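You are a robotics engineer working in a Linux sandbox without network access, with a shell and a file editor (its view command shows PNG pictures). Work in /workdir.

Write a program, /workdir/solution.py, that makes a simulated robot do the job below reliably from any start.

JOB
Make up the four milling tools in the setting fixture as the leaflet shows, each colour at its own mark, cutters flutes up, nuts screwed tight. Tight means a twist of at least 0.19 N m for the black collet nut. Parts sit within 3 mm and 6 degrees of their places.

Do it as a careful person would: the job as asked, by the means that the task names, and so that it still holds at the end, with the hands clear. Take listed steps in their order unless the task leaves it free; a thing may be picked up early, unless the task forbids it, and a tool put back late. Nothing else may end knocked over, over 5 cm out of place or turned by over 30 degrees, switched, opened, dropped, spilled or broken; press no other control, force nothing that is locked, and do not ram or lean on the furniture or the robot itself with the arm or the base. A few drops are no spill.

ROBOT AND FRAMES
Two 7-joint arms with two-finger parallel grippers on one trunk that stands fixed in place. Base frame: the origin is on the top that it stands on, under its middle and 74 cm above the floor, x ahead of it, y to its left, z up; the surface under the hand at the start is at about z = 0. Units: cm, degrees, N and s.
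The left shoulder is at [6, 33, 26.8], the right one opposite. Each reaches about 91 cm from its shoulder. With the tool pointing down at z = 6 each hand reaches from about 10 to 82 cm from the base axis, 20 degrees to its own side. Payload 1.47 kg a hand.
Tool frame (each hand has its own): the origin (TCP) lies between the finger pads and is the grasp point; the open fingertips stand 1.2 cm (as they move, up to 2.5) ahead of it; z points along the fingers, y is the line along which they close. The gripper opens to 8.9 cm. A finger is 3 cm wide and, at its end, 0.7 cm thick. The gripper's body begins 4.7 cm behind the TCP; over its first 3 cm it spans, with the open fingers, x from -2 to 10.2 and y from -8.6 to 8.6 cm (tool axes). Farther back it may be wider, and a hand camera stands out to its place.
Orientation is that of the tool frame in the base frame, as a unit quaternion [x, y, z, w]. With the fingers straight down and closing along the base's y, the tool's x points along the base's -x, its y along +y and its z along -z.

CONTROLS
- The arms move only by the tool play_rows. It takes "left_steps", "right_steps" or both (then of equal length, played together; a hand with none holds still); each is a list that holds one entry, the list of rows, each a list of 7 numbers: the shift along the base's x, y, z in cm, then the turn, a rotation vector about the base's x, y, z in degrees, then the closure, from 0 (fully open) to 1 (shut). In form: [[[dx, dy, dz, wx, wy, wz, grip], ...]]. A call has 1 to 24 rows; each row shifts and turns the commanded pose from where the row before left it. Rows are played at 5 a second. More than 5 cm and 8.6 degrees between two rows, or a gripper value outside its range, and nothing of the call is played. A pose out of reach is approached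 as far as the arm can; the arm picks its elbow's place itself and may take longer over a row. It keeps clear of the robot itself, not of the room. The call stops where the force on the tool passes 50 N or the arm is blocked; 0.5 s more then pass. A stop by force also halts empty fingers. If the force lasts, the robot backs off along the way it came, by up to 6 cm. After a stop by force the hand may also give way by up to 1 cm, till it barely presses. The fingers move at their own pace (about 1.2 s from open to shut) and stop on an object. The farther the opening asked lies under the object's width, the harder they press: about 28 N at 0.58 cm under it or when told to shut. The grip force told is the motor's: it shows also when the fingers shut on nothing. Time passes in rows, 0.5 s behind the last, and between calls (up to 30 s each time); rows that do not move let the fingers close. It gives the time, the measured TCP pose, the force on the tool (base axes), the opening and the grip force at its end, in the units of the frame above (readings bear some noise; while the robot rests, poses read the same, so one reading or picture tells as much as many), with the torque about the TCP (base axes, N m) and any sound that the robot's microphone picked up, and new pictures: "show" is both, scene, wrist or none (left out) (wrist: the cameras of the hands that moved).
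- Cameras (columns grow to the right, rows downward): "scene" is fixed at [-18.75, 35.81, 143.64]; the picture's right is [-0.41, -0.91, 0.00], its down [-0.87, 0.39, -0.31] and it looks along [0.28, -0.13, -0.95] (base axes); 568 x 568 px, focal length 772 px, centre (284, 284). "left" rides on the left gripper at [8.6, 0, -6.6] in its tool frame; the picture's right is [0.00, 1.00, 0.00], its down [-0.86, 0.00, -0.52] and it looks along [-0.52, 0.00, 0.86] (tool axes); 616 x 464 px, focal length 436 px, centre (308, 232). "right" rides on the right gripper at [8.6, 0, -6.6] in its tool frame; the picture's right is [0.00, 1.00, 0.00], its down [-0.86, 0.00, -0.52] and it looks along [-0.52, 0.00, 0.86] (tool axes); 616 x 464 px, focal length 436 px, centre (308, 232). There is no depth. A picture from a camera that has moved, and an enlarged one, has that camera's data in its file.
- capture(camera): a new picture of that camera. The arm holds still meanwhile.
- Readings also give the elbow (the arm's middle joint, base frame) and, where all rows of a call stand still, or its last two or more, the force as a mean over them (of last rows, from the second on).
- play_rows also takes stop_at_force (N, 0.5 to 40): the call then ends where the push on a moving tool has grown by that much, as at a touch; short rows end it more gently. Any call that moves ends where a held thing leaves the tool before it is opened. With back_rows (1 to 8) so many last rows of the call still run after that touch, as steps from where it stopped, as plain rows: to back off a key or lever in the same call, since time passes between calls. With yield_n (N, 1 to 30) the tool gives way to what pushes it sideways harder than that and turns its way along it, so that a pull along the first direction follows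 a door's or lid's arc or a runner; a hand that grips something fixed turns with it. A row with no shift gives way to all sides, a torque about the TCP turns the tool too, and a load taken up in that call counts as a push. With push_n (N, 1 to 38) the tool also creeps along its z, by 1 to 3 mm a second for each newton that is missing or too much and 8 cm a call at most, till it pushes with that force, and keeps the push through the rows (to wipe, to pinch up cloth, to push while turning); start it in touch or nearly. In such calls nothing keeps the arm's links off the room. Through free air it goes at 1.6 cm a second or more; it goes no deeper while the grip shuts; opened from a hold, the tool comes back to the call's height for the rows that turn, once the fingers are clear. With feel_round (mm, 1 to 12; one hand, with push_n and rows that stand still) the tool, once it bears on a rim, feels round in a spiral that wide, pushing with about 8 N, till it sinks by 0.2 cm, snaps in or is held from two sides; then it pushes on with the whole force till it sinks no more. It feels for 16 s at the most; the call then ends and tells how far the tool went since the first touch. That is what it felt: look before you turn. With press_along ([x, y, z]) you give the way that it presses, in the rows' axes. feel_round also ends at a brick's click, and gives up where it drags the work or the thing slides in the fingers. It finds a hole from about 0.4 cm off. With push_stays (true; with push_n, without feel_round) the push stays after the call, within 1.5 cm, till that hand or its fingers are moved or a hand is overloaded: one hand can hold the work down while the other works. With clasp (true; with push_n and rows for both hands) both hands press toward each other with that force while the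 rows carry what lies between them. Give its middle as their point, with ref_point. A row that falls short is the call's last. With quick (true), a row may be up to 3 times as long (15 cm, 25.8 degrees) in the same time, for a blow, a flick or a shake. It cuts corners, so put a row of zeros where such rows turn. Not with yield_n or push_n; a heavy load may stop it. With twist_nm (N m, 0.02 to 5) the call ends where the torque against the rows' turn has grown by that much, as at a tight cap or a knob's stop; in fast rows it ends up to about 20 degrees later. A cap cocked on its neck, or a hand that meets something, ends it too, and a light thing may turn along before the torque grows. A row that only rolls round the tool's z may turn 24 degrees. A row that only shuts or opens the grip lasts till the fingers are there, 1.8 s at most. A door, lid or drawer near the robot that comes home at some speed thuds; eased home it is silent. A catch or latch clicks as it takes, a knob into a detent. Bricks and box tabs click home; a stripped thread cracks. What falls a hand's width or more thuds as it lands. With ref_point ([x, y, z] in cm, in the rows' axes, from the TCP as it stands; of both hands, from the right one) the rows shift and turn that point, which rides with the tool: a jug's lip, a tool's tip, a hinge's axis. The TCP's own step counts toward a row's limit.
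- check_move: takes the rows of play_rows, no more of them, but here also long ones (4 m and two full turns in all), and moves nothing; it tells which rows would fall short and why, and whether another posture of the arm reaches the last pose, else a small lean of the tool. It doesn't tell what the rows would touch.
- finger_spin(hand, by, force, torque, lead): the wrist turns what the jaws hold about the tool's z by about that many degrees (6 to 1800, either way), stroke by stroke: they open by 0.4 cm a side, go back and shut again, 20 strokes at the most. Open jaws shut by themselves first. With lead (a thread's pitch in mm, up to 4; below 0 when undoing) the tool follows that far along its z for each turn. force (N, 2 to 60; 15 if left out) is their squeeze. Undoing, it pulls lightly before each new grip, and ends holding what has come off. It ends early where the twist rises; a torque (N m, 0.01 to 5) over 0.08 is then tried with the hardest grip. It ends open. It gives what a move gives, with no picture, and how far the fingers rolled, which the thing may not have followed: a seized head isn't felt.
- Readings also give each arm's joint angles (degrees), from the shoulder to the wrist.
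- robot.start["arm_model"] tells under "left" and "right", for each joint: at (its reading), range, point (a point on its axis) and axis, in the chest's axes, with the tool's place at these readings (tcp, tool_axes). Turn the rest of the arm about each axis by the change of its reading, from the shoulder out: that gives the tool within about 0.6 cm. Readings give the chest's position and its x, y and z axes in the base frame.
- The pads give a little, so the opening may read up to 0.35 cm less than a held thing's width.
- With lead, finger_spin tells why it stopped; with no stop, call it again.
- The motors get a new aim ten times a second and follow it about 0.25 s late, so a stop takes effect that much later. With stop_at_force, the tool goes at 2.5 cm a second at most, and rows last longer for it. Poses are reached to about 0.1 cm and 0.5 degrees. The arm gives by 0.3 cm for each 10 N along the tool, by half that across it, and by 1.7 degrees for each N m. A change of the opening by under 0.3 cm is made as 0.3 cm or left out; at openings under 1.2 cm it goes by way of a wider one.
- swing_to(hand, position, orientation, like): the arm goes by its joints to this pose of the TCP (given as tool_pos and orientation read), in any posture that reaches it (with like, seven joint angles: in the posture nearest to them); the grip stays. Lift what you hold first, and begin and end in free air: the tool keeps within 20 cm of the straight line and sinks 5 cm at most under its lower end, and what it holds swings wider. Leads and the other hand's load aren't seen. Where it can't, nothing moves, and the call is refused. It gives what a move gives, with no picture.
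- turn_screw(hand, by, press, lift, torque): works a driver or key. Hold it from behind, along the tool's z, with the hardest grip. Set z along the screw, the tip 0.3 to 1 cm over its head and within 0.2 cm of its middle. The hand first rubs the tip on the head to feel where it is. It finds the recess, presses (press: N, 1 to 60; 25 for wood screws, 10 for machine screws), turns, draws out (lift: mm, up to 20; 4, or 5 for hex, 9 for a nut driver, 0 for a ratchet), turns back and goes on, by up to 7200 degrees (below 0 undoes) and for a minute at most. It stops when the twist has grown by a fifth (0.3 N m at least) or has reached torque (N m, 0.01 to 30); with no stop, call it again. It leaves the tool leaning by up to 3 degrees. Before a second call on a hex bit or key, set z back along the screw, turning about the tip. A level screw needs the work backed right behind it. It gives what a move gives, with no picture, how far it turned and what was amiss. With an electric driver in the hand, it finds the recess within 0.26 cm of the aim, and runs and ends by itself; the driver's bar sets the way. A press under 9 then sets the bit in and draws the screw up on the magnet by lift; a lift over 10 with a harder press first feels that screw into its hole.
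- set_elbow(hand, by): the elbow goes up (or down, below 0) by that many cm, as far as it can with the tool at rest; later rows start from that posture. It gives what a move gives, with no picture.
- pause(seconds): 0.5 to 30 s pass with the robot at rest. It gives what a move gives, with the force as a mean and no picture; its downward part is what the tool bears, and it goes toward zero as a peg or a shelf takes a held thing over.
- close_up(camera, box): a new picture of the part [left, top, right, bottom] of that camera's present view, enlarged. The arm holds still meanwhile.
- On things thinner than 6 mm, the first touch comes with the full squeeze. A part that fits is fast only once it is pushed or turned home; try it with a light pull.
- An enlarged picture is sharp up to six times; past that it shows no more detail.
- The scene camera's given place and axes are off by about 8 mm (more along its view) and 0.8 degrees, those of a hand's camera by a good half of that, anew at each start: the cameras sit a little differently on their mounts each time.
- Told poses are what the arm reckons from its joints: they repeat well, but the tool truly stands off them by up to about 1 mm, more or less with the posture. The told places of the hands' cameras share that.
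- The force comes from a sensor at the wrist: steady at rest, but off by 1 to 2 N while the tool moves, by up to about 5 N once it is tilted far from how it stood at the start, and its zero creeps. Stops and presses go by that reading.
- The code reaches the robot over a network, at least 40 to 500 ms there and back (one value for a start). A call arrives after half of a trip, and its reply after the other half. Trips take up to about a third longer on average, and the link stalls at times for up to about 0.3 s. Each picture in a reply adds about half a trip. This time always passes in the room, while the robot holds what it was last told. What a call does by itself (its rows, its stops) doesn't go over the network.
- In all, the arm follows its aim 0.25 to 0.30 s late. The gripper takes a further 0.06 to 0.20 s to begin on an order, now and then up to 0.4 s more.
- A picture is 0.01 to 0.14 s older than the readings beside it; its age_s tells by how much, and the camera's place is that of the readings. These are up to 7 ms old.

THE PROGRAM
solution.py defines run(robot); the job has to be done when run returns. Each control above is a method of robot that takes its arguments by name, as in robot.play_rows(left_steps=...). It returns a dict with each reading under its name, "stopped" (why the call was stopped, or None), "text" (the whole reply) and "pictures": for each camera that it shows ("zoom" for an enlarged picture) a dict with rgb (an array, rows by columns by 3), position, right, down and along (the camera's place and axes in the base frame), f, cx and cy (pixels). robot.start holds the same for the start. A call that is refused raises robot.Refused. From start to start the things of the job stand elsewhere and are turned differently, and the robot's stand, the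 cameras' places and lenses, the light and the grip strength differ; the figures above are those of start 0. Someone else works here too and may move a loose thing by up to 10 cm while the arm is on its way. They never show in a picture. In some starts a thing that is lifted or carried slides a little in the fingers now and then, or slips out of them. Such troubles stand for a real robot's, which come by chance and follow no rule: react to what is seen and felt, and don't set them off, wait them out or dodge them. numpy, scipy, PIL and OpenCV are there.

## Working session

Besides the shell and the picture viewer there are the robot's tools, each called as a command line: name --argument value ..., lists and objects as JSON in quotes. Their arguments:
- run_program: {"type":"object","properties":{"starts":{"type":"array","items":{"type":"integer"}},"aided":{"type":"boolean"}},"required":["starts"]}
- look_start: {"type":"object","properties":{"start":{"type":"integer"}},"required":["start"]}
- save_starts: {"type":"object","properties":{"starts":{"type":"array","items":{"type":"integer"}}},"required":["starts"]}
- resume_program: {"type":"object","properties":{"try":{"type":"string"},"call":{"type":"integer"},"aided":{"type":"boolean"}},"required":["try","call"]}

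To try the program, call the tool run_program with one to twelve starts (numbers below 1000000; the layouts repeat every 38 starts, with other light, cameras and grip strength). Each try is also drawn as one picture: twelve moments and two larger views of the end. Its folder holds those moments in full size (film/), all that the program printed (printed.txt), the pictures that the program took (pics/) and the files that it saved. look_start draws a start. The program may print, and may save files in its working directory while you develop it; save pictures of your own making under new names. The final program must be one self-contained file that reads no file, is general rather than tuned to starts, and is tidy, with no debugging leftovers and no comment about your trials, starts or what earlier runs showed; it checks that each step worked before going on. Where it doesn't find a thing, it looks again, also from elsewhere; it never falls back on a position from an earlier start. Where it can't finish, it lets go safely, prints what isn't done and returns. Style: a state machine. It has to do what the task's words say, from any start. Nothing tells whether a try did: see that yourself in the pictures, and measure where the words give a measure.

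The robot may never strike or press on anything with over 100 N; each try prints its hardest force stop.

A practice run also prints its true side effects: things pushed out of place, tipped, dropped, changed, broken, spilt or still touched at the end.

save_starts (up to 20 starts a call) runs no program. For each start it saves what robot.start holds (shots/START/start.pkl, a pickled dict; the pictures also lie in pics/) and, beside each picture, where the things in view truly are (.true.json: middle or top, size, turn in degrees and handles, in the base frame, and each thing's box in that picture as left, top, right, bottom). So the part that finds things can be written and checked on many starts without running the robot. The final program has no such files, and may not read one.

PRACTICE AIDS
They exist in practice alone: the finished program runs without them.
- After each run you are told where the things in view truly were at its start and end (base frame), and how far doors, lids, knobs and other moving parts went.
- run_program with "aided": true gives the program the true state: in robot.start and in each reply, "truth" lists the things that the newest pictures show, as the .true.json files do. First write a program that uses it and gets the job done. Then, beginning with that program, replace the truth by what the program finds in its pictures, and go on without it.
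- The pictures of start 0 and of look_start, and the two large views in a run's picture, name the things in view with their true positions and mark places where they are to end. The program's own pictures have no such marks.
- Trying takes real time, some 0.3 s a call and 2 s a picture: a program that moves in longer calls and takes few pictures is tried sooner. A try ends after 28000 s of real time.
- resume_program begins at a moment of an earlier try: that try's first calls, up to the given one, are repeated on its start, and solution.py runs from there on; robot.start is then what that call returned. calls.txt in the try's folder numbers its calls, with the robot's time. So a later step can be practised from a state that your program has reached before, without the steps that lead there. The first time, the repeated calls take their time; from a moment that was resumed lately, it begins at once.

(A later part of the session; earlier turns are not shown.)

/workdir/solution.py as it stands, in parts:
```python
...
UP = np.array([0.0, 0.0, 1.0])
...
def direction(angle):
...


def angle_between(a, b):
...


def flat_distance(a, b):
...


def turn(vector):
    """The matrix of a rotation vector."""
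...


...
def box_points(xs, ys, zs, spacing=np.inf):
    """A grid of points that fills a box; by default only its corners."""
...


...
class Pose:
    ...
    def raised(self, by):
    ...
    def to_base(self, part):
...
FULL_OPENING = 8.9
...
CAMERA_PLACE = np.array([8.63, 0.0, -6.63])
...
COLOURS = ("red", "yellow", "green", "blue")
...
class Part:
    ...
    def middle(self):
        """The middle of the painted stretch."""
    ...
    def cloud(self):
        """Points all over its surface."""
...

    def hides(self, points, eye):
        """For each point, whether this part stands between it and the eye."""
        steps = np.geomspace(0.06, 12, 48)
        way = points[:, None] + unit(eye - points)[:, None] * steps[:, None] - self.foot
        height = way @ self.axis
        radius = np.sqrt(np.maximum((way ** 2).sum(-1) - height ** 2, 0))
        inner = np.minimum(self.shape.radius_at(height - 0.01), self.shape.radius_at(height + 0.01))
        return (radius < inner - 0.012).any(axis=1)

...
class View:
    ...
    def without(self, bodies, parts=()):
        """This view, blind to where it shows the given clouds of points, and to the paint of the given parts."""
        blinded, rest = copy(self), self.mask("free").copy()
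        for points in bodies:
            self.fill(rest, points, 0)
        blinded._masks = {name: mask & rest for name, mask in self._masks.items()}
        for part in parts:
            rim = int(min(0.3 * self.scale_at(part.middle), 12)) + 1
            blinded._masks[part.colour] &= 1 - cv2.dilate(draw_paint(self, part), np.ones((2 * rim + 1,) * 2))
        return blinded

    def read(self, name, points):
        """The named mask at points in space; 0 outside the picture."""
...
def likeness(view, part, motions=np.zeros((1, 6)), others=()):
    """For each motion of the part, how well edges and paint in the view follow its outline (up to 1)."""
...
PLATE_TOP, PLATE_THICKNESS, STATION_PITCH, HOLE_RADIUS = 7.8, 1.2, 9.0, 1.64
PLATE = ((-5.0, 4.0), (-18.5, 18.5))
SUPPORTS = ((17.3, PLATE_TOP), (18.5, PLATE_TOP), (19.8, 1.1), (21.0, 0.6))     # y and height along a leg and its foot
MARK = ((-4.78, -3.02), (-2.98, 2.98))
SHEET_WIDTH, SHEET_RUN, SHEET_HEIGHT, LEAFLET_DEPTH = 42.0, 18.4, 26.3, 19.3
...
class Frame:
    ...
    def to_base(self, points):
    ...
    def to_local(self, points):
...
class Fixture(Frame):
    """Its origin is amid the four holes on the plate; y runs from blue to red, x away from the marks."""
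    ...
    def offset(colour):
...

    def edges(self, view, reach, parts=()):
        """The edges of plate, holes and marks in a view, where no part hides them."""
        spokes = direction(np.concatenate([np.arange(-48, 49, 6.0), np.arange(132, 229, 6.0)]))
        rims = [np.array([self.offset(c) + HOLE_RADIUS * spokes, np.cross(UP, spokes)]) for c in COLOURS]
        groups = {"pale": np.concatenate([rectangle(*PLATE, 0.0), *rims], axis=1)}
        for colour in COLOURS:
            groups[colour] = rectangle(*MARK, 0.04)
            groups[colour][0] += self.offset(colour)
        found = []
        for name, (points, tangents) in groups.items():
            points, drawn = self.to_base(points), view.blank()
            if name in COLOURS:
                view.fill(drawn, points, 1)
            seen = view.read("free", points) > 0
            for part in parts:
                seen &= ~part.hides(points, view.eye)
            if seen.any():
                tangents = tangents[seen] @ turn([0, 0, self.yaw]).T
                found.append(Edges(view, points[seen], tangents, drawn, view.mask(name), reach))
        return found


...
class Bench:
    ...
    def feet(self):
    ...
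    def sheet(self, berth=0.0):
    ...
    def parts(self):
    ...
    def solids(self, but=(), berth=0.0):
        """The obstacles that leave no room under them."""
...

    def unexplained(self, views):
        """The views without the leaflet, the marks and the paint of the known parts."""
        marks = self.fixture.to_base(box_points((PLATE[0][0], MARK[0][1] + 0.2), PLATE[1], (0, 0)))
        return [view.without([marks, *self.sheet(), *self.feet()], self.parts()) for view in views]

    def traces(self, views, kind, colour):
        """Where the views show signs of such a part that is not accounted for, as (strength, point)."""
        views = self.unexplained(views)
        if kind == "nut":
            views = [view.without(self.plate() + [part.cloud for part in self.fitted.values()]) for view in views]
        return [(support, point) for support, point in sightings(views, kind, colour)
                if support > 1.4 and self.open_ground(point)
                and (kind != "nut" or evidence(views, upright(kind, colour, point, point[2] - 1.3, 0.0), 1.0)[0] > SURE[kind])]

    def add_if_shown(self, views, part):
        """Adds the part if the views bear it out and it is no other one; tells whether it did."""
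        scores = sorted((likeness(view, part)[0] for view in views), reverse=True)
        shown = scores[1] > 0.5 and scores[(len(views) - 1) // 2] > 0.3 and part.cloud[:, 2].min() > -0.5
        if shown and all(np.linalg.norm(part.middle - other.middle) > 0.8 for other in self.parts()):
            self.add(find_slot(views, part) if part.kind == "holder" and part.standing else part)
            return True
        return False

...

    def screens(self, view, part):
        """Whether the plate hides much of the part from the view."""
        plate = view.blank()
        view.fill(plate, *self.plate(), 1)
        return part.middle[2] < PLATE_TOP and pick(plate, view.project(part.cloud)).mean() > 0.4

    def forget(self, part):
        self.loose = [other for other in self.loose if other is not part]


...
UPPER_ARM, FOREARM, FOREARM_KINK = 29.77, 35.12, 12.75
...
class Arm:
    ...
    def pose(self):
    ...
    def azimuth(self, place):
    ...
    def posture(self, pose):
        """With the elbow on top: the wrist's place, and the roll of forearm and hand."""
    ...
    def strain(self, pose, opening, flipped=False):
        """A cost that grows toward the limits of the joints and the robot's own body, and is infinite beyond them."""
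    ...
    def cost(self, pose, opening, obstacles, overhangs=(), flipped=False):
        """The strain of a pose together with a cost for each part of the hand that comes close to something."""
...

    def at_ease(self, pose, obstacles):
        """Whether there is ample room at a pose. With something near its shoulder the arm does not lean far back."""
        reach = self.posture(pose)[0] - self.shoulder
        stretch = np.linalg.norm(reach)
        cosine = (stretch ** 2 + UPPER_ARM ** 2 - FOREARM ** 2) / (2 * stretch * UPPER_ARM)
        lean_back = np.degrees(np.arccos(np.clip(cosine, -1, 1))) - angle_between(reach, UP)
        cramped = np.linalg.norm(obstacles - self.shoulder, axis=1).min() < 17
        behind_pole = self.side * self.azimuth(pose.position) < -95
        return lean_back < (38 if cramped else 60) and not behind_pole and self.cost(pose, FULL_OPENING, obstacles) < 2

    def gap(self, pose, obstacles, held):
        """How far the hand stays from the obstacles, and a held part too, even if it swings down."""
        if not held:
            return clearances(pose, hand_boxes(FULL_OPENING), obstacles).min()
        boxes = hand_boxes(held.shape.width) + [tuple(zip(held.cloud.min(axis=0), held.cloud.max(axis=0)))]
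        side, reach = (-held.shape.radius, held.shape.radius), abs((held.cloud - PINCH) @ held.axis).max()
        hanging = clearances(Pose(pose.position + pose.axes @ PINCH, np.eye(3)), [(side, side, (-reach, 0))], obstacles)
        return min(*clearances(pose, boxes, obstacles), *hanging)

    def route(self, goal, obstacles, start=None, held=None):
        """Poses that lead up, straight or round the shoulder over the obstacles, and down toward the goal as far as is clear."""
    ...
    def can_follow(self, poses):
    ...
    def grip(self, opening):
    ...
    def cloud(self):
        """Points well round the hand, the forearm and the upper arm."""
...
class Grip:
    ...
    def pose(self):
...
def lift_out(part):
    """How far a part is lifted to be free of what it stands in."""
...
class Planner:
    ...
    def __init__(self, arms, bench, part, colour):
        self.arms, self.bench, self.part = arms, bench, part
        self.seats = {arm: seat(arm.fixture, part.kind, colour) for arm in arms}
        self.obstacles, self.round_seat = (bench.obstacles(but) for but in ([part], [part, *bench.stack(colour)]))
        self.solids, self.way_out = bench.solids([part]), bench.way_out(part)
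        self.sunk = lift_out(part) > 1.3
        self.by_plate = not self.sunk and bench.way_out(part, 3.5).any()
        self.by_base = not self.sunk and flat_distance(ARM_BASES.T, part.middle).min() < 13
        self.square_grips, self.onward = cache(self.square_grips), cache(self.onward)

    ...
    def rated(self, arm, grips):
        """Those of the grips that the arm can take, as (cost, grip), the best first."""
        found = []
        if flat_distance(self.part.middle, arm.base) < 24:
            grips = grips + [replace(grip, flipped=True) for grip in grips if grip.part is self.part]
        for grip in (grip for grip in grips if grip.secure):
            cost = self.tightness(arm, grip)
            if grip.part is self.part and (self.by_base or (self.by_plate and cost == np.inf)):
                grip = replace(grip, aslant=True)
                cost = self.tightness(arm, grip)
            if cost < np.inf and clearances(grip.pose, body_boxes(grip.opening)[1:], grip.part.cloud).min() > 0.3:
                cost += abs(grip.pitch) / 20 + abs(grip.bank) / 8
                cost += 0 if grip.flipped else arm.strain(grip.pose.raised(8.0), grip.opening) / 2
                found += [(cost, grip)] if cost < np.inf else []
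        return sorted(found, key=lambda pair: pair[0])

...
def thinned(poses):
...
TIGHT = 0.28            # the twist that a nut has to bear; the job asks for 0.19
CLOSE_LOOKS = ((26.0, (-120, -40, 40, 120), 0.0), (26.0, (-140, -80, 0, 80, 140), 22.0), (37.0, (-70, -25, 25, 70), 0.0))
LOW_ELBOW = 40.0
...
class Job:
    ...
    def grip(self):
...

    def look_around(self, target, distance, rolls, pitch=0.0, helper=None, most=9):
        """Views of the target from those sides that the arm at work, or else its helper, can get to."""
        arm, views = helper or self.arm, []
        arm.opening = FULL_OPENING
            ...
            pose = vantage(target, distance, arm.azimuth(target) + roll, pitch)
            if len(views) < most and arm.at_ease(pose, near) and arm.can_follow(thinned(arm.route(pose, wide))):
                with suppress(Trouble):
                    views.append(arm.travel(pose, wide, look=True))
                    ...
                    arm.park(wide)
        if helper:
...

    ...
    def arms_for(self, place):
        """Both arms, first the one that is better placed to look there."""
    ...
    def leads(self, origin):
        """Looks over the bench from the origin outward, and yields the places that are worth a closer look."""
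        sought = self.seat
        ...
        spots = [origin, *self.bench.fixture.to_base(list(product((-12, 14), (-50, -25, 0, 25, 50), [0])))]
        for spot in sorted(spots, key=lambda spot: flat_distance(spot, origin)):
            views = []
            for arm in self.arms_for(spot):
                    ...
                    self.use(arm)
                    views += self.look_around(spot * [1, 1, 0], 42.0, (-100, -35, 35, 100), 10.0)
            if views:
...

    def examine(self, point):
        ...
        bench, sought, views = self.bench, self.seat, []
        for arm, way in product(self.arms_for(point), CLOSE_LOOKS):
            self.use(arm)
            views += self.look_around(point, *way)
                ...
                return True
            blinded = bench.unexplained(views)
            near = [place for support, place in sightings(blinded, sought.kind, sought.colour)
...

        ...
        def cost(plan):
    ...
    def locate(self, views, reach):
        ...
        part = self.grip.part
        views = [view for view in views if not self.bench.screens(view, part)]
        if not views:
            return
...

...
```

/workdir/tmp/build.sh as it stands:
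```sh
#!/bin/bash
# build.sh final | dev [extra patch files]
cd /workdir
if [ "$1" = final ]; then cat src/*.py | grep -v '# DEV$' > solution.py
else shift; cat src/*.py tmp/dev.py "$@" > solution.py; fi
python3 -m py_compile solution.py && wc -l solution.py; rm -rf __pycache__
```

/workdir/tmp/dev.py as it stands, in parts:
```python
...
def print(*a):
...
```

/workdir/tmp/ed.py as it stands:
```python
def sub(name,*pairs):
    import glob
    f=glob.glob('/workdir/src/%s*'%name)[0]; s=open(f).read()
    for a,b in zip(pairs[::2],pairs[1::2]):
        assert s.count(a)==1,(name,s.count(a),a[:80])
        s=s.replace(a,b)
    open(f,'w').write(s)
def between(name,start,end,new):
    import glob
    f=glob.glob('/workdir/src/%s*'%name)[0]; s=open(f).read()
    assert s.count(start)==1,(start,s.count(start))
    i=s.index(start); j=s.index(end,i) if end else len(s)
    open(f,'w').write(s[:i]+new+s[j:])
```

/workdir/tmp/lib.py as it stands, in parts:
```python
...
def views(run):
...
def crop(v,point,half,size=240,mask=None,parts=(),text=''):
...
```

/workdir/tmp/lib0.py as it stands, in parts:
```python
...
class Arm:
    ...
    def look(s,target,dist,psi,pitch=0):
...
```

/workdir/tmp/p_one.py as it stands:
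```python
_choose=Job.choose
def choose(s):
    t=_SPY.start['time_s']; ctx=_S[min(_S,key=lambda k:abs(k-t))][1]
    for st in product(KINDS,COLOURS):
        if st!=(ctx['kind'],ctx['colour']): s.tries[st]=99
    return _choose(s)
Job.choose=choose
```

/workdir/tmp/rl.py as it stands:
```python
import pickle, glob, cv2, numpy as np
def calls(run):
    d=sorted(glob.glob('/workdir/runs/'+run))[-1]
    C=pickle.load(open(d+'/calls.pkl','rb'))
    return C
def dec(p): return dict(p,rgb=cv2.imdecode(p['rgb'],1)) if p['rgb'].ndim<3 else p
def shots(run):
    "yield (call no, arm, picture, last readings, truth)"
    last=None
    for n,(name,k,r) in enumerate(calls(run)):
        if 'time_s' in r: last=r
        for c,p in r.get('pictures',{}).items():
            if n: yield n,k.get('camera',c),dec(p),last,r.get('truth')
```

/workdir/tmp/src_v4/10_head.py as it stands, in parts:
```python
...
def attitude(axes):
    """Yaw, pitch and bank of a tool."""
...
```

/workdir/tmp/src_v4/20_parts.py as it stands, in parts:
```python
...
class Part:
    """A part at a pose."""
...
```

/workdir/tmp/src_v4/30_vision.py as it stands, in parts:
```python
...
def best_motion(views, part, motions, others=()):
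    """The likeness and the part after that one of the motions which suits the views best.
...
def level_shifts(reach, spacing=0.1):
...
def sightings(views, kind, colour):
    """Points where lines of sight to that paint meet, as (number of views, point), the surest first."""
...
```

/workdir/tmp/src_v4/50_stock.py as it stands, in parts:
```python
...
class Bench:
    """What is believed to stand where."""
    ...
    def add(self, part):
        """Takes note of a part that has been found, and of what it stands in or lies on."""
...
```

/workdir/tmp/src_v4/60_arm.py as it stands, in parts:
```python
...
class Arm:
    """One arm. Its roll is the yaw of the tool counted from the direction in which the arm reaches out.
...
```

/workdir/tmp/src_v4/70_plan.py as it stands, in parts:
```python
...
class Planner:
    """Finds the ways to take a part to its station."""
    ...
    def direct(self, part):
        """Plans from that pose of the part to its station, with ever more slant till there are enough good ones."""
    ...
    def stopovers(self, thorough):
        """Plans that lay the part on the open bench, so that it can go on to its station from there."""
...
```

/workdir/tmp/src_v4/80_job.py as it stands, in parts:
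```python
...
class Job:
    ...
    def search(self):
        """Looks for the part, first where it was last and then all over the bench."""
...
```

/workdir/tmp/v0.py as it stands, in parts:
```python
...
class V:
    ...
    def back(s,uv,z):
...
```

```bash
cd /workdir/tmp; cat > e5.py <<'E'
from ed import *
between('60','    def at_ease(','    def gap(','''    def stoop(self, wrist):
        """The angle by which the upper arm leans toward the wrist."""
        stretch = np.linalg.norm(wrist - self.shoulder)
        cosine = (stretch ** 2 + UPPER_ARM ** 2 - FOREARM ** 2) / (2 * stretch * UPPER_ARM)
        return angle_between(wrist - self.shoulder, UP) - np.degrees(np.arccos(np.clip(cosine, -1, 1)))

    def nearness(self, pose, points):
        """A cost for the wrist, or the bulge on the inner side of the upper arm, coming near the points."""
        wrist = self.posture(pose)[0]
        across = direction(self.azimuth(wrist) + 90)
        bulge = self.shoulder - 6 * self.side * across + 12 * turn(self.stoop(wrist) * across) @ UP
        return sum(5 * max(berth - np.linalg.norm(points - place, axis=1).min(), 0)
                   for place, berth in ((bulge, 11.0), (wrist, 16.5)))

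    def at_ease(self, pose, obstacles):
        """Whether there is ample room at a pose. With something near its shoulder the arm does not lean far back."""
        lean_back = -self.stoop(self.posture(pose)[0])
        cramped = np.linalg.norm(obstacles - self.shoulder, axis=1).min() < 17
        behind_pole = self.side * self.azimuth(pose.position) < -95
        return lean_back < (38 if cramped else 60) and not behind_pole and self.cost(pose, FULL_OPENING, obstacles) < 2

''')
sub('70','''        self.sunk = lift_out(part) > 1.3
''','''        self.ridge = self.solids[self.solids[:, 2] > SHEET_HEIGHT - 4]
        self.sunk = lift_out(part) > 1.3
''','''                cost += 0 if grip.flipped else arm.strain(grip.pose.raised(8.0), grip.opening) / 2
''','''                if not grip.flipped:
                    cost += arm.strain(grip.pose.raised(8.0), grip.opening) / 2 + arm.nearness(grip.pose, self.ridge)
''')
between('50','    def screens(','    def forget(','')
sub('40','''    def edges(self, view, reach, parts=()):''','''    def hides(self, points, eye):
        """Whether the plate and its legs hide many of the points from the eye."""
        x, y, z = self.to_local(np.linspace(points, eye, 120)).T
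        (front, back), (_, end) = PLATE
        solid = (z > -PLATE_THICKNESS) | (abs(y) > SUPPORTS[0][0])
        return (solid & (x > front) & (x < back) & (abs(y) < end) & (z < -0.3)).any(axis=-1).mean() > 0.4

    def edges(self, view, reach):''','''in a view, where no part hides them."""''','''in a view."""''','''            for part in parts:
                seen &= ~part.hides(points, view.eye)
''','')
between('50','    def unexplained(','    def traces(','''    def unexplained(self, views, colour):
        """The views without the leaflet, the paint of the known parts and the marks that could pass for that colour."""
        mark = box_points((PLATE[0][0], MARK[0][1] + 0.2), (-5, 5), (0, 0))
        marks = [self.fixture.to_base(mark + Fixture.offset(other)) for other in COLOURS if colour in (other, "black")]
        return [view.without(marks + self.sheet() + self.feet(), self.parts()) for view in views]

''')
sub('50','views = self.unexplained(views)\n','views = self.unexplained(views, colour)\n',
'''        scores = sorted((likeness(view, part)[0] for view in views), reverse=True)
''','''        scores = sorted((likeness(view, part)[0] for view in self.open_views(views, part)), reverse=True)
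''','''        shown = scores[1] > 0.5 and scores[(len(views) - 1) // 2] > 0.3 and part.cloud[:, 2].min() > -0.5
''','''        shown = len(scores) > 1 and scores[1] > 0.5 and scores[(len(scores) - 1) // 2] > 0.3 and part.cloud[:, 2].min() > -0.5
''','''    def add_if_shown(''','''    def open_views(self, views, part):
        """Those of the views from which the fixture does not hide the part."""
        return [view for view in views if part.middle[2] > PLATE_TOP or not self.fixture.hides(part.cloud, view.eye)]

    def add_if_shown(''')
sub('80','''        views = [view for view in views if not self.bench.screens(view, part)]
''','''        views = self.bench.open_views(views, part)
''','bench.unexplained(views)','bench.unexplained(views, sought.colour)',
'''CLOSE_LOOKS = ((26.0,''','''WIDE_LOOK = 42.0, (-100, -35, 35, 100), 10.0      # distance, rolls and pitch
LOW_LOOK = 26.0, range(-150, 151, 20), -26.0
CLOSE_LOOKS = ((26.0,''',
'''            if len(views) < most and arm.at_ease(pose, near) and arm.can_follow(thinned(arm.route(pose, wide))):
''','''            if len(views) == most or self.bench.fixture.hides(target + UP, pose.position + pose.axes @ CAMERA_PLACE):
                continue
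            if arm.at_ease(pose, near) and arm.can_follow(thinned(arm.route(pose, wide))):
''','helper=None, most=9','helper=None, most=5',
'''        for spot in sorted(spots, key=lambda spot: flat_distance(spot, origin)):
''','''        looks = [(spot, WIDE_LOOK) for spot in sorted(spots, key=lambda spot: flat_distance(spot, origin))]
        for spot, way in looks + [(self.bench.fixture.to_base([0, y, 0]), LOW_LOOK) for y in (-8, 8)]:
''','spot * [1, 1, 0], 42.0, (-100, -35, 35, 100), 10.0)','spot * [1, 1, 0], *way)',
'''from the origin outward, and yields the places that are worth a closer look."""''','''from the origin outward, then under the plate; yields the places worth a closer look."""''',
'''        for arm, way in product(self.arms_for(point), CLOSE_LOOKS):
''','''        roofed = bench.fixture.hides(point, point + PLATE_TOP * UP)
        for arm, way in product(self.arms_for(point), (LOW_LOOK,) * int(roofed) + CLOSE_LOOKS):
''')
E
python3 e5.py; cat > u3.py <<'E'
import ast,re,sys,collections
s=open('/workdir/solution.py').read(); t=ast.parse(s); used=collections.Counter()
for n in ast.walk(t):
    if isinstance(n,ast.Name) and isinstance(n.ctx,ast.Load): used[n.id]+=1
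    if isinstance(n,ast.Attribute) and isinstance(n.ctx,ast.Load): used[n.attr]+=1
for n in ast.walk(t):
    nm=[]
    if isinstance(n,(ast.FunctionDef,ast.ClassDef)): nm=[n.name]
    if isinstance(n,ast.Name) and isinstance(n.ctx,ast.Store): nm=[n.id]
    if isinstance(n,ast.Attribute) and isinstance(n.ctx,ast.Store): nm=[n.attr]
    if isinstance(n,(ast.Import,ast.ImportFrom)): nm=[a.asname or a.name for a in n.names]
    for x in nm:
        if not used[x] and not x.startswith('_') and not used[x.upper()]: print('unused',x,n.lineno)
    if isinstance(n,ast.FunctionDef):
        loads={m.id for m in ast.walk(n) if isinstance(m,ast.Name) and isinstance(m.ctx,ast.Load)}
        for x in {a.arg for a in n.args.args}|{m.id for m in ast.walk(n) if isinstance(m,ast.Name) and isinstance(m.ctx,ast.Store)}:
            if x not in loads and x not in('_','self'): print('local',n.name,x)
print('longest',sorted(map(len,s.split('\n')))[-30:])
E
./build.sh final; python3 u3.py
```

```text
2190 solution.py
unused run 2183
longest [121, 121, 121, 122, 122, 122, 122, 123, 124, 124, 125, 125, 126, 126, 126, 126, 126, 126, 127, 127, 129, 129, 129, 129, 130, 131, 131, 132, 134, 139]
```

```bash
cd /workdir/tmp; grep -n "\.edges(" ../src/*; cat > e6.py <<'E'
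from ed import *
sub('80','''            if len(views) == most or self.bench.fixture.hides(target + UP, pose.position + pose.axes @ CAMERA_PLACE):
                continue
            if arm.at_ease(pose, near) and arm.can_follow(thinned(arm.route(pose, wide))):
''','''            useless = pitch < 0 and self.bench.fixture.hides(target + UP, pose.position + pose.axes @ CAMERA_PLACE)
            if len(views) < most and not useless and arm.at_ease(pose, near) and arm.can_follow(thinned(arm.route(pose, wide))):
''')
E
python3 e6.py; python3 h2.py > h2_new.txt; cut -c1-150 h2_new.txt | awk 'NF>1'; for r in 345 362 375 377; do grep -B2 CHAOS ../runs/046_start$r/log.txt | grep -E '^  #|CHAOS' | awk '/CHAOS/{printf "%s %s %s; ",p,$3,$4} {p=$1}'; echo; done; grep -B2 CHAOS ../runs/046_start352/log.txt | grep -E '^  #|CHAOS' | awk '/CHAOS/{printf "%s %s %s; ",p,$3,$4} {p=$1}'; sed -n '30,34p' ../runs/046_start345/calls.txt; grep -E '^  #3[0-9] ' ../runs/046_start345/log.txt | cut -c1-30 | tr '\n' ' '
```

```text
../src/40_bench.py:130:        edges = [(e, guess.to_local(e.points)) for view in views for e in guess.edges(view, reach)]
38 []
 0 bnu r 4 r12 30/-30>-75;
 1 bnu r 3 r14 -45/-30>-75;
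 2 gnu r 4 r14 15/-30>0;
 3 rnu r 5 r12 -30/-30>-30; ynu r 4 r14 -45/-30>0;
 4 gnu r 4 r14 0/-30>-0;
 5 ynu r 3 r14 15/-30>60; bnu r 3 r14 -45/-30>-60;
 6 gnu r 4 r14 45/-30>-0; bnu r 5 r12 15/-30>-60;
 7 rnu r 4 r16 75/-30>75; gnu r 4 r11 -15/-30>15;
 8 rnu r 8 r15 -135/10>-90; ynu r 3 r13 -30/-30>-0;
 9 gnu r 4 r13 0/-30>0;
10 bcu l 3 r13 45/-30>45;
11 rnu r 3 r18 75/-30>75; ynu r 8 r10 0/-30>0; gnu r 4 r13 -30/-30>15;
12 gnu r 4 r14 0/-30>0; bnu r 3 r12 30/-30>-75;
13 rnu NONE
15 bnu r 3 r15 -60/-30>-75;
16 rnu l 35 r61 -120/20>-60; gnu r 4 r12 15/-30>30;
17 ynu r 4 r12 -15/-30>60;
18 ynu r 3 r15 15/-30>60; gnu r 5 r12 0/-30>0;
20 rnu NONE
21 rnu l 3 r55 -15/10>-15; gnu r 4 r14 0/-30>0;
22 gnu r 4 r13 0/-30>0; bnu r 3 r14 -45/-30>-75;
24 gnu r 4 r14 0/-30>0;
25 bnu r 3 r12 -15/-30>-75;
26 rnu r 3 r15 -60/-30>-60; ynu r 4 r13 15/-30>60;
27 gnu r 3 r15 0/-20>-15; bnu r 5 r12 -15/-30>-75;
28 rnu r 7 r10 15/-30>15; ynu r 4 r17 -90/0>-90;
29 ynu r 4 r14 60/-30>60;
30 rnu r 3 r15 0/-20>0;
31 rnu r 14 r12 0/-20>0; ynu r 4 r15 -45/-30>15;
32 gnu r 4 r11 0/-30>0;
34 bnu r 3 r13 30/-30>-75;
35 gnu r 3 r12 -15/-30>-15;
36 bnu r 3 r15 -45/-30>-75;
37 rnu r 8 r16 -30/0>-15; gnu r 4 r11 -15/-30>15;
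#50 red holder; #161 blue holder; #288 yellow collet; #309 green collet; #398 blue collet; #442 red cutter; #519 yellow cutter; #600 green cutter; #841 blue cutter; #948 black nut; 
#57 red holder; #132 yellow holder; #288 red collet; #309 yellow collet; #328 green collet; #387 red cutter; #666 yellow cutter; #709 green cutter; #791 blue cutter; #885 black nut; #985 black nut; 
#71 yellow holder; #220 blue holder; #321 yellow collet; #408 green collet; #430 blue collet; #480 red cutter; #523 yellow cutter; #803 green cutter; #863 blue cutter; #885 black nut; #954 black nut; 
#47 red holder; #94 blue holder; #248 red collet; #490 green collet; #576 blue collet; #603 yellow cutter; #843 green cutter; #933 blue cutter; #1079 black nut; 
#74 yellow holder; #115 green holder; #226 red collet; #266 yellow collet; #313 green collet; #467 red cutter; #580 yellow cutter; #600 green cutter; #737 blue cutter; #799 black nut; 30 80.8 s play_rows
31 81.2 s check_move
32 85.1 s play_rows
33 85.5 s check_move
34 89.5 s play_rows
  #30 9 r 80.8 26.37,-3.79,19.   #31 check_move  every row is   #32 16 r 85.1 30.05,-2.84,19   #33 check_move  every row is   #34 16 r 89.5 29.7,-6.4,19.1   #35 19 r 95.1 25,-65.9,38 yp   #36 check_move  every row is   #37 24 l 101.9 27.79,-0.24,1   #38 4 l 103.4 26.38,-4.91,19   #39 check_move  every row is 
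```

```bash
cd /workdir/tmp; python3 mkres.py 046_start345:603 046_start362:390 046_start375:526 046_start377:251 046_start352:269 046_start352:316 && ./build.sh dev tmp/p_res.py tmp/p_one.py
```

```text
046_start345:603 1508.1 cutter green ['search']
046_start362:390 986.8 cutter red ['search']
046_start375:526 1204.5 cutter yellow ['search']
046_start377:251 664.3 collet red ['search']
046_start352:269 619.6 collet yellow ['search']
046_start352:316 706.0 collet green ['search']
2280 solution.py
```

resume_program --try "046_start377" --call 251 --aided true

```text
start 377: the program ran to its end; ended at 861 s after 103 calls; force stops 0; side effects: none; picture: runs/048_start377/film.png
truly, at the start (base frame, cm): red tool holder middle [39.5, 56.9, 6.8], turned -77.0 degrees; red collet middle [28.2, -10.4, 2.3], turned -92.0 degrees; red milling cutter middle [41.6, -24.7, 4.8], turned -90.0 degrees; yellow tool holder middle [30.7, 58.7, 6.8], turned -142.0 degrees; yellow collet middle [27.9, -21.1, 2.3], turned -92.0 degrees; yellow milling cutter middle [41.6, -13.9, 4.8], turned -90.0 degrees; green tool holder middle [37.7, 48.1, 6.8], turned -32.0 degrees; green collet middle [28.4, -5.0, 2.3], turned -92.0 degrees; green milling cutter middle [41.6, -19.3, 4.8], turned -90.0 degrees; blue tool holder middle [28.9, 49.9, 6.8], turned -92.0 degrees; blue collet middle [28.0, -15.7, 2.3], turned -92.0 degrees; blue milling cutter middle [41.6, -8.5, 4.8], turned -90.0 degrees; black collet nut middle [10.0, -6.5, 1.3], turned 90.0 degrees; black collet nut middle [21.1, -10.0, 1.3], turned 89.0 degrees; black collet nut middle [8.2, -21.1, 1.3], turned 74.0 degrees; black collet nut middle [19.8, -26.1, 1.3], turned 111.0 degrees
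truly, at the end (base frame, cm): red tool holder middle [24.0, 33.5, 6.8], turned -90.0 degrees; red collet middle [24.0, 33.5, 12.3], turned -28.0 degrees; red milling cutter middle [41.6, -24.7, 4.8], turned -90.0 degrees; yellow tool holder middle [24.0, 24.5, 6.8], turned 90.0 degrees; yellow collet middle [28.0, -21.2, 2.3], turned -92.0 degrees; green tool holder middle [24.0, 15.5, 6.8], turned -91.0 degrees; green collet middle [28.5, -5.0, 2.3], turned -92.0 degrees; blue tool holder middle [22.2, 7.9, 9.7], turned -128.0 degrees; blue collet middle [28.1, -15.8, 2.3], turned -92.0 degrees; black collet nut middle [10.0, -6.5, 1.3], turned 90.0 degrees; black collet nut middle [17.1, -16.9, 1.3], turned 72.0 degrees; black collet nut middle [8.2, -21.1, 1.3], turned 74.0 degrees; black collet nut middle [19.8, -26.1, 1.3], turned 111.0 degrees; holder stand middle [34.2, 53.4, 3.9], turned -102.0 degrees
Not done: yellow collet not fitted, green collet not fitted, blue collet not fitted, red cutter not fitted, yellow cutter not fitted, green cutter not fitted, bREAL 190 CPU 11
```

resume_program --try "046_start375" --call 526 --aided true

```text
start 375: the program ran to its end; ended at 1940 s after 366 calls; force stops 0; side effects: none; picture: runs/049_start375/film.png
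truly, at the start (base frame, cm): red tool holder middle [31.2, -40.5, 6.8], turned 78.0 degrees; red collet middle [35.0, 34.6, 2.3], turned 92.0 degrees; red milling cutter middle [24.8, 46.3, 4.8], turned 87.0 degrees; yellow tool holder middle [38.4, -45.9, 6.8], turned 13.0 degrees; yellow collet middle [34.6, 45.4, 2.3], turned 92.0 degrees; yellow milling cutter middle [24.2, 35.5, 4.8], turned 87.0 degrees; green tool holder middle [36.5, -33.3, 6.8], turned 123.0 degrees; green collet middle [35.2, 29.2, 2.3], turned 92.0 degrees; green milling cutter middle [24.5, 40.9, 4.8], turned 87.0 degrees; blue tool holder middle [43.8, -38.6, 6.8], turned 63.0 degrees; blue collet middle [34.8, 40.0, 2.3], turned 92.0 degrees; blue milling cutter middle [23.8, 30.1, 4.8], turned 87.0 degrees; black collet nut middle [52.9, 11.6, 1.3], turned -109.0 degrees; black collet nut middle [46.5, 27.7, 1.3], turned -54.0 degrees; black collet nut middle [41.5, 39.3, 1.3], turned -89.0 degrees; black collet nut middle [54.2, 44.0, 1.3], turned -116.0 degrees
truly, at the end (base frame, cm): red tool holder middle [36.0, -13.5, 6.8], turned 90.0 degrees; red collet middle [36.1, -13.4, 12.3], turned 30.0 degrees; red milling cutter middle [36.1, -13.4, 14.6], turned -86.0 degrees; yellow tool holder middle [36.0, -4.5, 6.8], turned 90.0 degrees; yellow collet middle [36.0, -4.6, 12.3], turned 179.0 degrees; yellow milling cutter middle [35.6, 5.6, 0.4], turned 162.0 degrees; green tool holder middle [36.0, 4.5, 6.8], turned -90.0 degrees; green collet middle [36.0, 4.5, 12.3], turned 64.0 degrees; green milling cutter middle [24.5, 40.9, 4.8], turned 87.0 degrees; blue tool holder middle [36.0, 13.5, 6.8], turned -90.0 degrees; blue collet middle [36.0, 13.5, 12.3], turned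 1.0 degrees; blue milling cutter middle [23.8, 30.1, 4.8], turned 87.0 degrees; black collet nut middle [52.9, 11.6, 1.3], turned -109.0 degrees; black collet nut middle [46.7, 30.9, 1.3], turned -44.0 degrees; black collet nut middle [41.5, 39.3, 1.3], turned -89.0 degrees; black collet nut middle [54.2, 44.0, 1.3], turned -116.0 degrees
search: the yellow cutter is nowhere to be seen
search: the yellow cutter is nowhere to be seen
Not done: yellow cutter not fitted, green cutter not fitted, blue cutter not fitted, red nut not fitted, yellow nut not fitted, green nut not fitted, blue nut nREAL 673 CPU 95
```

resume_program --try "046_start352" --call 269 --aided true

```text
start 352: the program ran to its end; ended at 807 s after 82 calls; force stops 0; side effects: none; picture: runs/050_start352/film.png
truly, at the start (base frame, cm): red tool holder middle [37.2, -41.8, 6.8], turned 130.0 degrees; red collet middle [33.4, 37.7, 2.3], turned 95.0 degrees; red milling cutter middle [22.7, 45.7, 4.8], turned 74.0 degrees; yellow tool holder middle [45.9, -39.5, 6.8], turned 65.0 degrees; yellow collet middle [32.6, 48.4, 2.3], turned 95.0 degrees; yellow milling cutter middle [19.7, 35.3, 4.8], turned 74.0 degrees; green tool holder middle [34.9, -33.1, 6.8], turned 175.0 degrees; green collet middle [33.8, 32.3, 2.3], turned 95.0 degrees; green milling cutter middle [21.2, 40.5, 4.8], turned 74.0 degrees; blue tool holder middle [43.6, -30.8, 6.8], turned 115.0 degrees; blue collet middle [33.0, 43.1, 2.3], turned 95.0 degrees; blue milling cutter middle [18.2, 30.1, 4.8], turned 74.0 degrees; black collet nut middle [50.1, 12.4, 1.3], turned -115.0 degrees; black collet nut middle [48.1, 21.6, 1.3], turned -72.0 degrees; black collet nut middle [43.3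, 28.0, 1.3], turned -89.0 degrees; black collet nut middle [49.9, 43.6, 1.3], turned -91.0 degrees
truly, at the end (base frame, cm): red tool holder middle [36.0, -13.5, 6.8], turned -90.0 degrees; red collet middle [36.0, -13.5, 12.3], turned 43.0 degrees; red milling cutter middle [22.7, 45.7, 4.8], turned 74.0 degrees; yellow tool holder middle [36.0, -4.5, 6.8], turned 90.0 degrees; yellow collet middle [36.0, -4.5, 12.3], turned -30.0 degrees; yellow milling cutter middle [19.7, 35.3, 4.8], turned 74.0 degrees; green tool holder middle [36.0, 4.5, 6.8], turned -90.0 degrees; green collet middle [33.8, 32.3, 2.3], turned 95.0 degrees; green milling cutter middle [21.2, 40.5, 4.8], turned 74.0 degrees; blue tool holder middle [36.0, 13.5, 6.8], turned -89.0 degrees; blue collet middle [33.0, 43.1, 2.3], turned 95.0 degrees; blue milling cutter middle [18.2, 30.1, 4.8], turned 74.0 degrees; black collet nut middle [50.1, 12.4, 1.3], turned -115.0 degrees; black collet nut middle [48.1, 21.6, 1.3], turned -72.0 degrees; black collet nut middle [43.3, 28.0, 1.3], turned -89.0 degrees; black collet nut middle [49.9, 43.6, 1.3], turned -91.0 degrees
Not done: green collet not fitted, blue collet not fitted, red cutter not fitted, yellow cutter not fitted, green cutter not fitted, blue cutter not fitted, redREAL 153 CPU 21
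```

resume_program --try "046_start352" --call 316 --aided true

```text
start 352: the program ran to its end; ended at 901 s after 98 calls; force stops 0; side effects: none; picture: runs/051_start352/film.png
truly, at the start (base frame, cm): red tool holder middle [37.2, -41.8, 6.8], turned 130.0 degrees; red collet middle [33.4, 37.7, 2.3], turned 95.0 degrees; red milling cutter middle [22.7, 45.7, 4.8], turned 74.0 degrees; yellow tool holder middle [45.9, -39.5, 6.8], turned 65.0 degrees; yellow collet middle [32.6, 48.4, 2.3], turned 95.0 degrees; yellow milling cutter middle [19.7, 35.3, 4.8], turned 74.0 degrees; green tool holder middle [34.9, -33.1, 6.8], turned 175.0 degrees; green collet middle [33.8, 32.3, 2.3], turned 95.0 degrees; green milling cutter middle [21.2, 40.5, 4.8], turned 74.0 degrees; blue tool holder middle [43.6, -30.8, 6.8], turned 115.0 degrees; blue collet middle [33.0, 43.1, 2.3], turned 95.0 degrees; blue milling cutter middle [18.2, 30.1, 4.8], turned 74.0 degrees; black collet nut middle [50.1, 12.4, 1.3], turned -115.0 degrees; black collet nut middle [48.1, 21.6, 1.3], turned -72.0 degrees; black collet nut middle [43.3, 28.0, 1.3], turned -89.0 degrees; black collet nut middle [49.9, 43.6, 1.3], turned -91.0 degrees
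truly, at the end (base frame, cm): red tool holder middle [36.0, -13.5, 6.8], turned -90.0 degrees; red collet middle [36.0, -13.5, 12.3], turned 43.0 degrees; red milling cutter middle [22.7, 45.7, 4.8], turned 74.0 degrees; yellow tool holder middle [36.0, -4.5, 6.8], turned 90.0 degrees; yellow collet middle [36.0, -4.5, 12.3], turned -6.0 degrees; yellow milling cutter middle [19.7, 35.3, 4.8], turned 74.0 degrees; green tool holder middle [36.0, 4.5, 6.8], turned -90.0 degrees; green collet middle [36.1, 4.5, 12.3], turned -72.0 degrees; green milling cutter middle [21.2, 40.5, 4.8], turned 74.0 degrees; blue tool holder middle [36.0, 13.5, 6.8], turned -89.0 degrees; blue collet middle [33.0, 43.1, 2.3], turned 95.0 degrees; blue milling cutter middle [18.2, 30.1, 4.8], turned 74.0 degrees; black collet nut middle [50.1, 12.4, 1.3], turned -115.0 degrees; black collet nut middle [48.1, 21.6, 1.3], turned -72.0 degrees; black collet nut middle [43.3, 28.0, 1.3], turned -89.0 degrees; black collet nut middle [49.9, 43.6, 1.3], turned -91.0 degrees
Not done: blue collet not fitted, red cutter not fitted, yellow cutter not fitted, green cutter not fitted, blue cutter not fitted, red nut not fitted, yellow nREAL 160 CPU 31
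```

```bash
cd /workdir/tmp; for r in 050 051; do grep -hE '^ plan|leant|^[a-z]' ../runs/${r}_*/log.txt | cut -c1-150; done; grep -E '^ leads|^ examine|leant|blocked' ../runs/049_*/log.txt | sed -n '1,14p' | cut -c1-90 | tail -5; cat > u4.py <<'E'
from lib import *
V=[x for x in views('049_start375') if abs(attitude(x['view'].pose.axes)[1]+26)<2][:8]
print([(x['n'],x['cam'],x['view'].eye.round()) for x in V])
cv2.imwrite('m.png',np.vstack([np.hstack([crop(x['view'],np.array([35.6,5.6,.4]),7,200,mask='yellow') for x in (V+V)[i:i+4]]) for i in (0,4)]))
E
python3 u4.py
```

```text
 plan yellow collet [37.02 24.82  1.07] 84 0.0 left cost 14.7 hold 1.7 w 2.6 [ -6. -10. -14.] [ 60. -10.   0.] [54. -4.  1.]  
 plan yellow collet [54.9  -1.69  1.01] 84 0.0 right cost 6.9 hold 3.3 w 2.5 [60. 24.  0.] [-16. -60.   0.] None  
 plan green collet [35.34 32.34  2.84] 83 1.8 left cost 5.4 hold 3.3 w 2.5 [ 82. -33.   0.] [-88.  50.   0.] None  
 examine yellow cutter [24.08 41.15  3.56] 19 [0.54 0.13 0.08]
 examine yellow cutter [24.38 40.93  5.11] 178 [0.39 0.39 0.36 0.33 0.27 0.24 0.19]
 leads [ 48. -50.   8.]
 leads [ 22. -50.   8.]
 leads [48. 50.  8.] 3.8@25,41,4 3.8@25,41,4 3.7@25,41,4 3.7@25,41,5
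[(128, 'left', array([50., -8., 14.])), (130, 'left', array([55., -2., 14.])), (132, 'left', array([57.,  5., 14.])), (134, 'left', array([57., 12., 14.])), (136, 'left', array([54., 19., 14.])), (139, 'left', array([50., 21., 15.])), (141, 'left', array([55., 15., 14.])), (143, 'left', array([57.,  8., 14.]))]
```

View /workdir/tmp/m.png

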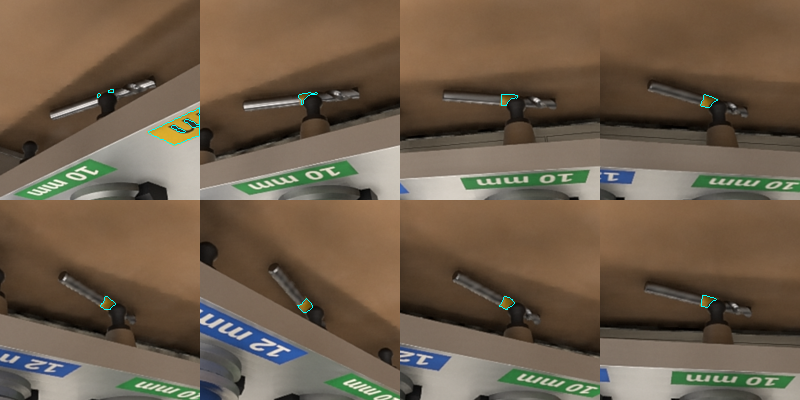

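```bash
cd /workdir/tmp; grep -E '^ leads|^ examine|leant|blocked' ../runs/049_*/log.txt | sed -n '15,20p' | cut -c1-120; cat > u5.py <<'E'
from lib import *
V=[x for x in views('049_start375') if abs(attitude(x['view'].pose.axes)[1]+26)<2][:10]
x=V[0]; b=Bench(); b.fixture=x['fixture']; b.leaflet=x['leaflet']; b.fitted=x['fitted']; b.loose=x['loose']
vs=b.unexplained([x['view'] for x in V[5:]],'yellow')
print(sightings(vs,'cutter','yellow')[:1])
for yaw in range(0,360,10):
    ax=direction(float(yaw)); p=Part('cutter','yellow',np.array([35.6,5.6,.4])-4*ax,ax); a,p=best_motion(vs,p,level_shifts(.3))
    if a>.3: print(yaw,np.round([likeness(v,p)[0] for v in vs],2)); q=p
class L: latest={'chest position':[0,0,26.8]}
arms=[Arm(L,n) for n in('left','right')]
for a in arms: a.fixture=b.fixture
b.add(q); pl=Planner(arms,b,b.loose[-1],'yellow'); print([[round(d.cost) for d in D][:5] for D in (pl.direct(pl.part),pl.stopovers(True))])
E
python3 u5.py
```

```text
 leads [22. 50.  8.] 2.0@25,41,4 2.0@25,41,4 1.9@25,41,6 1.9@25,41,6
 leads [36.  8.  8.] 4.5@36,5,1 4.4@36,5,1 4.3@36,5,1 4.1@36,5,1 4.0@36,5,1 3.2@35,5,-0
 examine yellow cutter [35.59  5.62  0.36] 91 [0.67 0.46 0.45 0.45 0.36]
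 examine yellow cutter [35.23  5.32  0.13] 45 [0.54 0.53 0.49 0.49 0.41]
 leads [36. -8.  8.] 4.7@36,5,0 4.7@36,5,0 4.6@36,5,0 4.5@36,5,0 4.4@36,5,0 3.3@37,4,1
 leads [36. -5. 15.]
[(np.float64(4.576978160486341), array([35.76,  5.12,  0.55]))]
240 [0.47 0.41 0.33 0.26 0.18]
250 [0.64 0.41 0.34 0.4  0.31]
260 [0.43 0.45 0.35 0.25 0.18]
270 [0.41 0.41 0.33 0.22 0.14]
[[], []]
```

```bash
cd /workdir; cat > tmp/wrap.py <<'E'
import glob,re
for f in sorted(glob.glob('/workdir/src/*.py')):
    out=[]
    for l in open(f).read().split('\n'):
        if len(l)>120 and not l.endswith('# DEV'):
            st=[]; c=[]; q=None
            for i,ch in enumerate(l):
                if ch=='"': q=not q
                if q: continue
                if ch in '([{': st.append(i)
                elif ch in ')]}': st and st.pop()
                elif st and ch==' ' and i<=120 and st[-1]+len(l)-i<=120:
                    k=0 if re.match(r' (for|if) ',l[i:]) else 1 if l[i-1]==',' else None
                    if k is not None and len(st)<=2 and len(l)-i>24: c.append((len(st)+k*.6,-i,st[-1]))
            if c and '"""' not in l and not l.rstrip().endswith(':'):
                _,i,a=min(c); n=l[:-i]+'\n'+' '*(a+1)+l[-i+1:]
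                if l.count('(',-i)+l.count('[',-i)>=0 and not re.search(r'[)\]]\.?\w*\(?\)? [-+*/a]',l[-i:]): out.append(n); continue
            print(f[13:15],l.strip())
        out.append(l)
    open(f,'w').write('\n'.join(out))
E
cp -r src tmp/src_v5a; python3 tmp/wrap.py; diff -r tmp/src_v5a src | grep '^>' | awk 'NR%2==0' | tr -s ' ' | cut -c1-60 | tr '\n' ' '
```

```text
20 seen &= abs((points - self.foot) @ self.axis - shape.painted[0]) > 0.001    # that rim of the band is blurred
30 pixels, normals = view.project_edge((points - part.middle) @ turns + part.middle + motions[:, None, :3], tangents @ turns)
30 for spreads, keep in (([(shift, 0), (0, 8)], 12), ([(shift, 0), (0, 6), (shift / 2, 2)], 4), ([(shift / 2, 4), (0.05, 2)], 4)):
30 wall = holder.at(heights) + along * np.sqrt(radii ** 2 - SLOT_WIDTH ** 2 / 4)[:, None] + side * SLOT_WIDTH / 2
40 colours = np.vstack([sample(view.rgb, view.project(spots)[None])[0][view.read("free", spots) > 0] for view in views])
50 and (kind != "nut" or evidence(views, upright(kind, colour, point, point[2] - 1.3, 0.0), 1.0)[0] > SURE[kind])]
50 shown = len(scores) > 1 and scores[1] > 0.5 and scores[(len(scores) - 1) // 2] > 0.3 and part.cloud[:, 2].min() > -0.5
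60 """Points of the hand that the robot keeps off the column under either shoulder: the point, a berth and its middle's x."""
60 """Poses that lead up, straight or round the shoulder over the obstacles, and down toward the goal as far as is clear."""
60 count = int(max(np.linalg.norm([radius, height, arc]) / 4.2, np.linalg.norm([azimuth + roll, *tilts]) / 8.2)) + 2
60 joints = self.pose.position, self.pose.position - WRIST_BACK * self.pose.axes[:, 2], self.reading("elbow"), self.shoulder
70 return abs(self.pitch) < 95 and self.width < FULL_OPENING - 0.7 and self.bite >= 0.1 + 0.1 * self.part.shape.width
70 if thorough and part.standing and part.kind == "nut":       # as high as can be, so that the knuckles clear the plate
70 if len(kept) < 10 and all(turn_angle(grip.axes, other.axes) > 9 or grip.flipped != other.flipped for _, other, _ in kept):
70 return askew + abs(grip.hold - self.part.shape.balance) * 0.7 * max(self.part.shape.radius, 1) + abs(grip.offset)
80 if len(views) < most and not useless and arm.at_ease(pose, near) and arm.can_follow(thinned(arm.route(pose, wide))):
80 if self.kind == "cutter" and goal.foot[2] + 0.7 < foot_height() < goal.shape.entry - 0.06:     # it binds in the bore
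> pixels), normals.transpose(2, 0, 1) > for tilt, count in ((0, 1), (28, 6), (56, 12), (85, 20), ( > if abs(axis[2]) > 0.99 else (0.0,))])[1] > if area ** 0.5 < widest * view.scale_at(view.on_level(cent > np.ones((9, 9))), cv2.DIST_L2, 5) > yaw).to_base(border + way * gap * inward) for way in (1, - > part in find_stored(views, kind, colour, self.open_ground) > way[int(floor <= first[2]):count - int(floor <= last[2])]) > position=pose.position.tolist(), like=joints.tolist(), > wrap(FLIPPED_JOINTS + self.side * np.r_[-azimuth, np.zeros > for point in np.linspace(a, b, 6)]) > if kind == "nut" else colour, fixture.hole(colour), shape_ > for yaw in yaws for bank in banks]) > plan.grip.over, plan.grip.pose] > tall).min() > 2.5 for pose in poses] > (37.0, (-70, -25, 25, 70), 0.0)) > for berth in (0, BERTH)) > (-0.7 if self.kind == "nut" else -0.2, 1.6), 0.1), ((0, 0) > *(part for part in self.bench.stack(self.colour) if part.k > if other.arm is not plan.arm or other.grip is not plan.gri 
```

```bash
cd /workdir; diff -r tmp/src_v5a src | grep '^<' | sed -n '1p;2p;3p;5p' | tr -s ' '; cp tmp/src_v5a/*.py src/; grep -A1 "wall = holder.at" src/30_vision.py | tail -1 | tr -s ' '; grep -B1 "pixels, normals = view.project_edge((points - part.middle)" src/30_vision.py | head -1;  grep -B1 -A1 "normals.transpose(2, 0, 1)" src/30_vision.py | cut -c1-40; grep  "cv2.DIST_L2, 5)" src/30_vision.py | cut -c1-30
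```

```text
< free, grain, (cosine, sine) = pick(view.mask("free"), pixels), sample(view.grain, pixels), normals.transpose(2, 0, 1)
< axes = [turn(tilt * direction(yaw)) @ UP for tilt, count in ((0, 1), (28, 6), (56, 12), (85, 20), (115, 12), (180, 1))
< for axis in axes for lift in ((-0.8, 0.0, 0.8, 1.6) if abs(axis[2]) > 0.99 else (0.0,))])[1]
< depth = cv2.distanceTransform(cv2.morphologyEx(view.mask("black"), cv2.MORPH_CLOSE, np.ones((9, 9))), cv2.DIST_L2, 5)
 hidden = holder.hides(wall.reshape(-1, 3) + 0.03 * holder.axis, view.eye).reshape(360, -1)
    turns = Rotation.from_rotvec(-motions[:, 3:], degrees=True).as_matrix()
    pixels, normals = view.project_edge(
    free, grain, (cosine, sine) = pick(v
    edge = grain[..., 0] * (cosine ** 2 
    depth = cv2.distanceTransf
```

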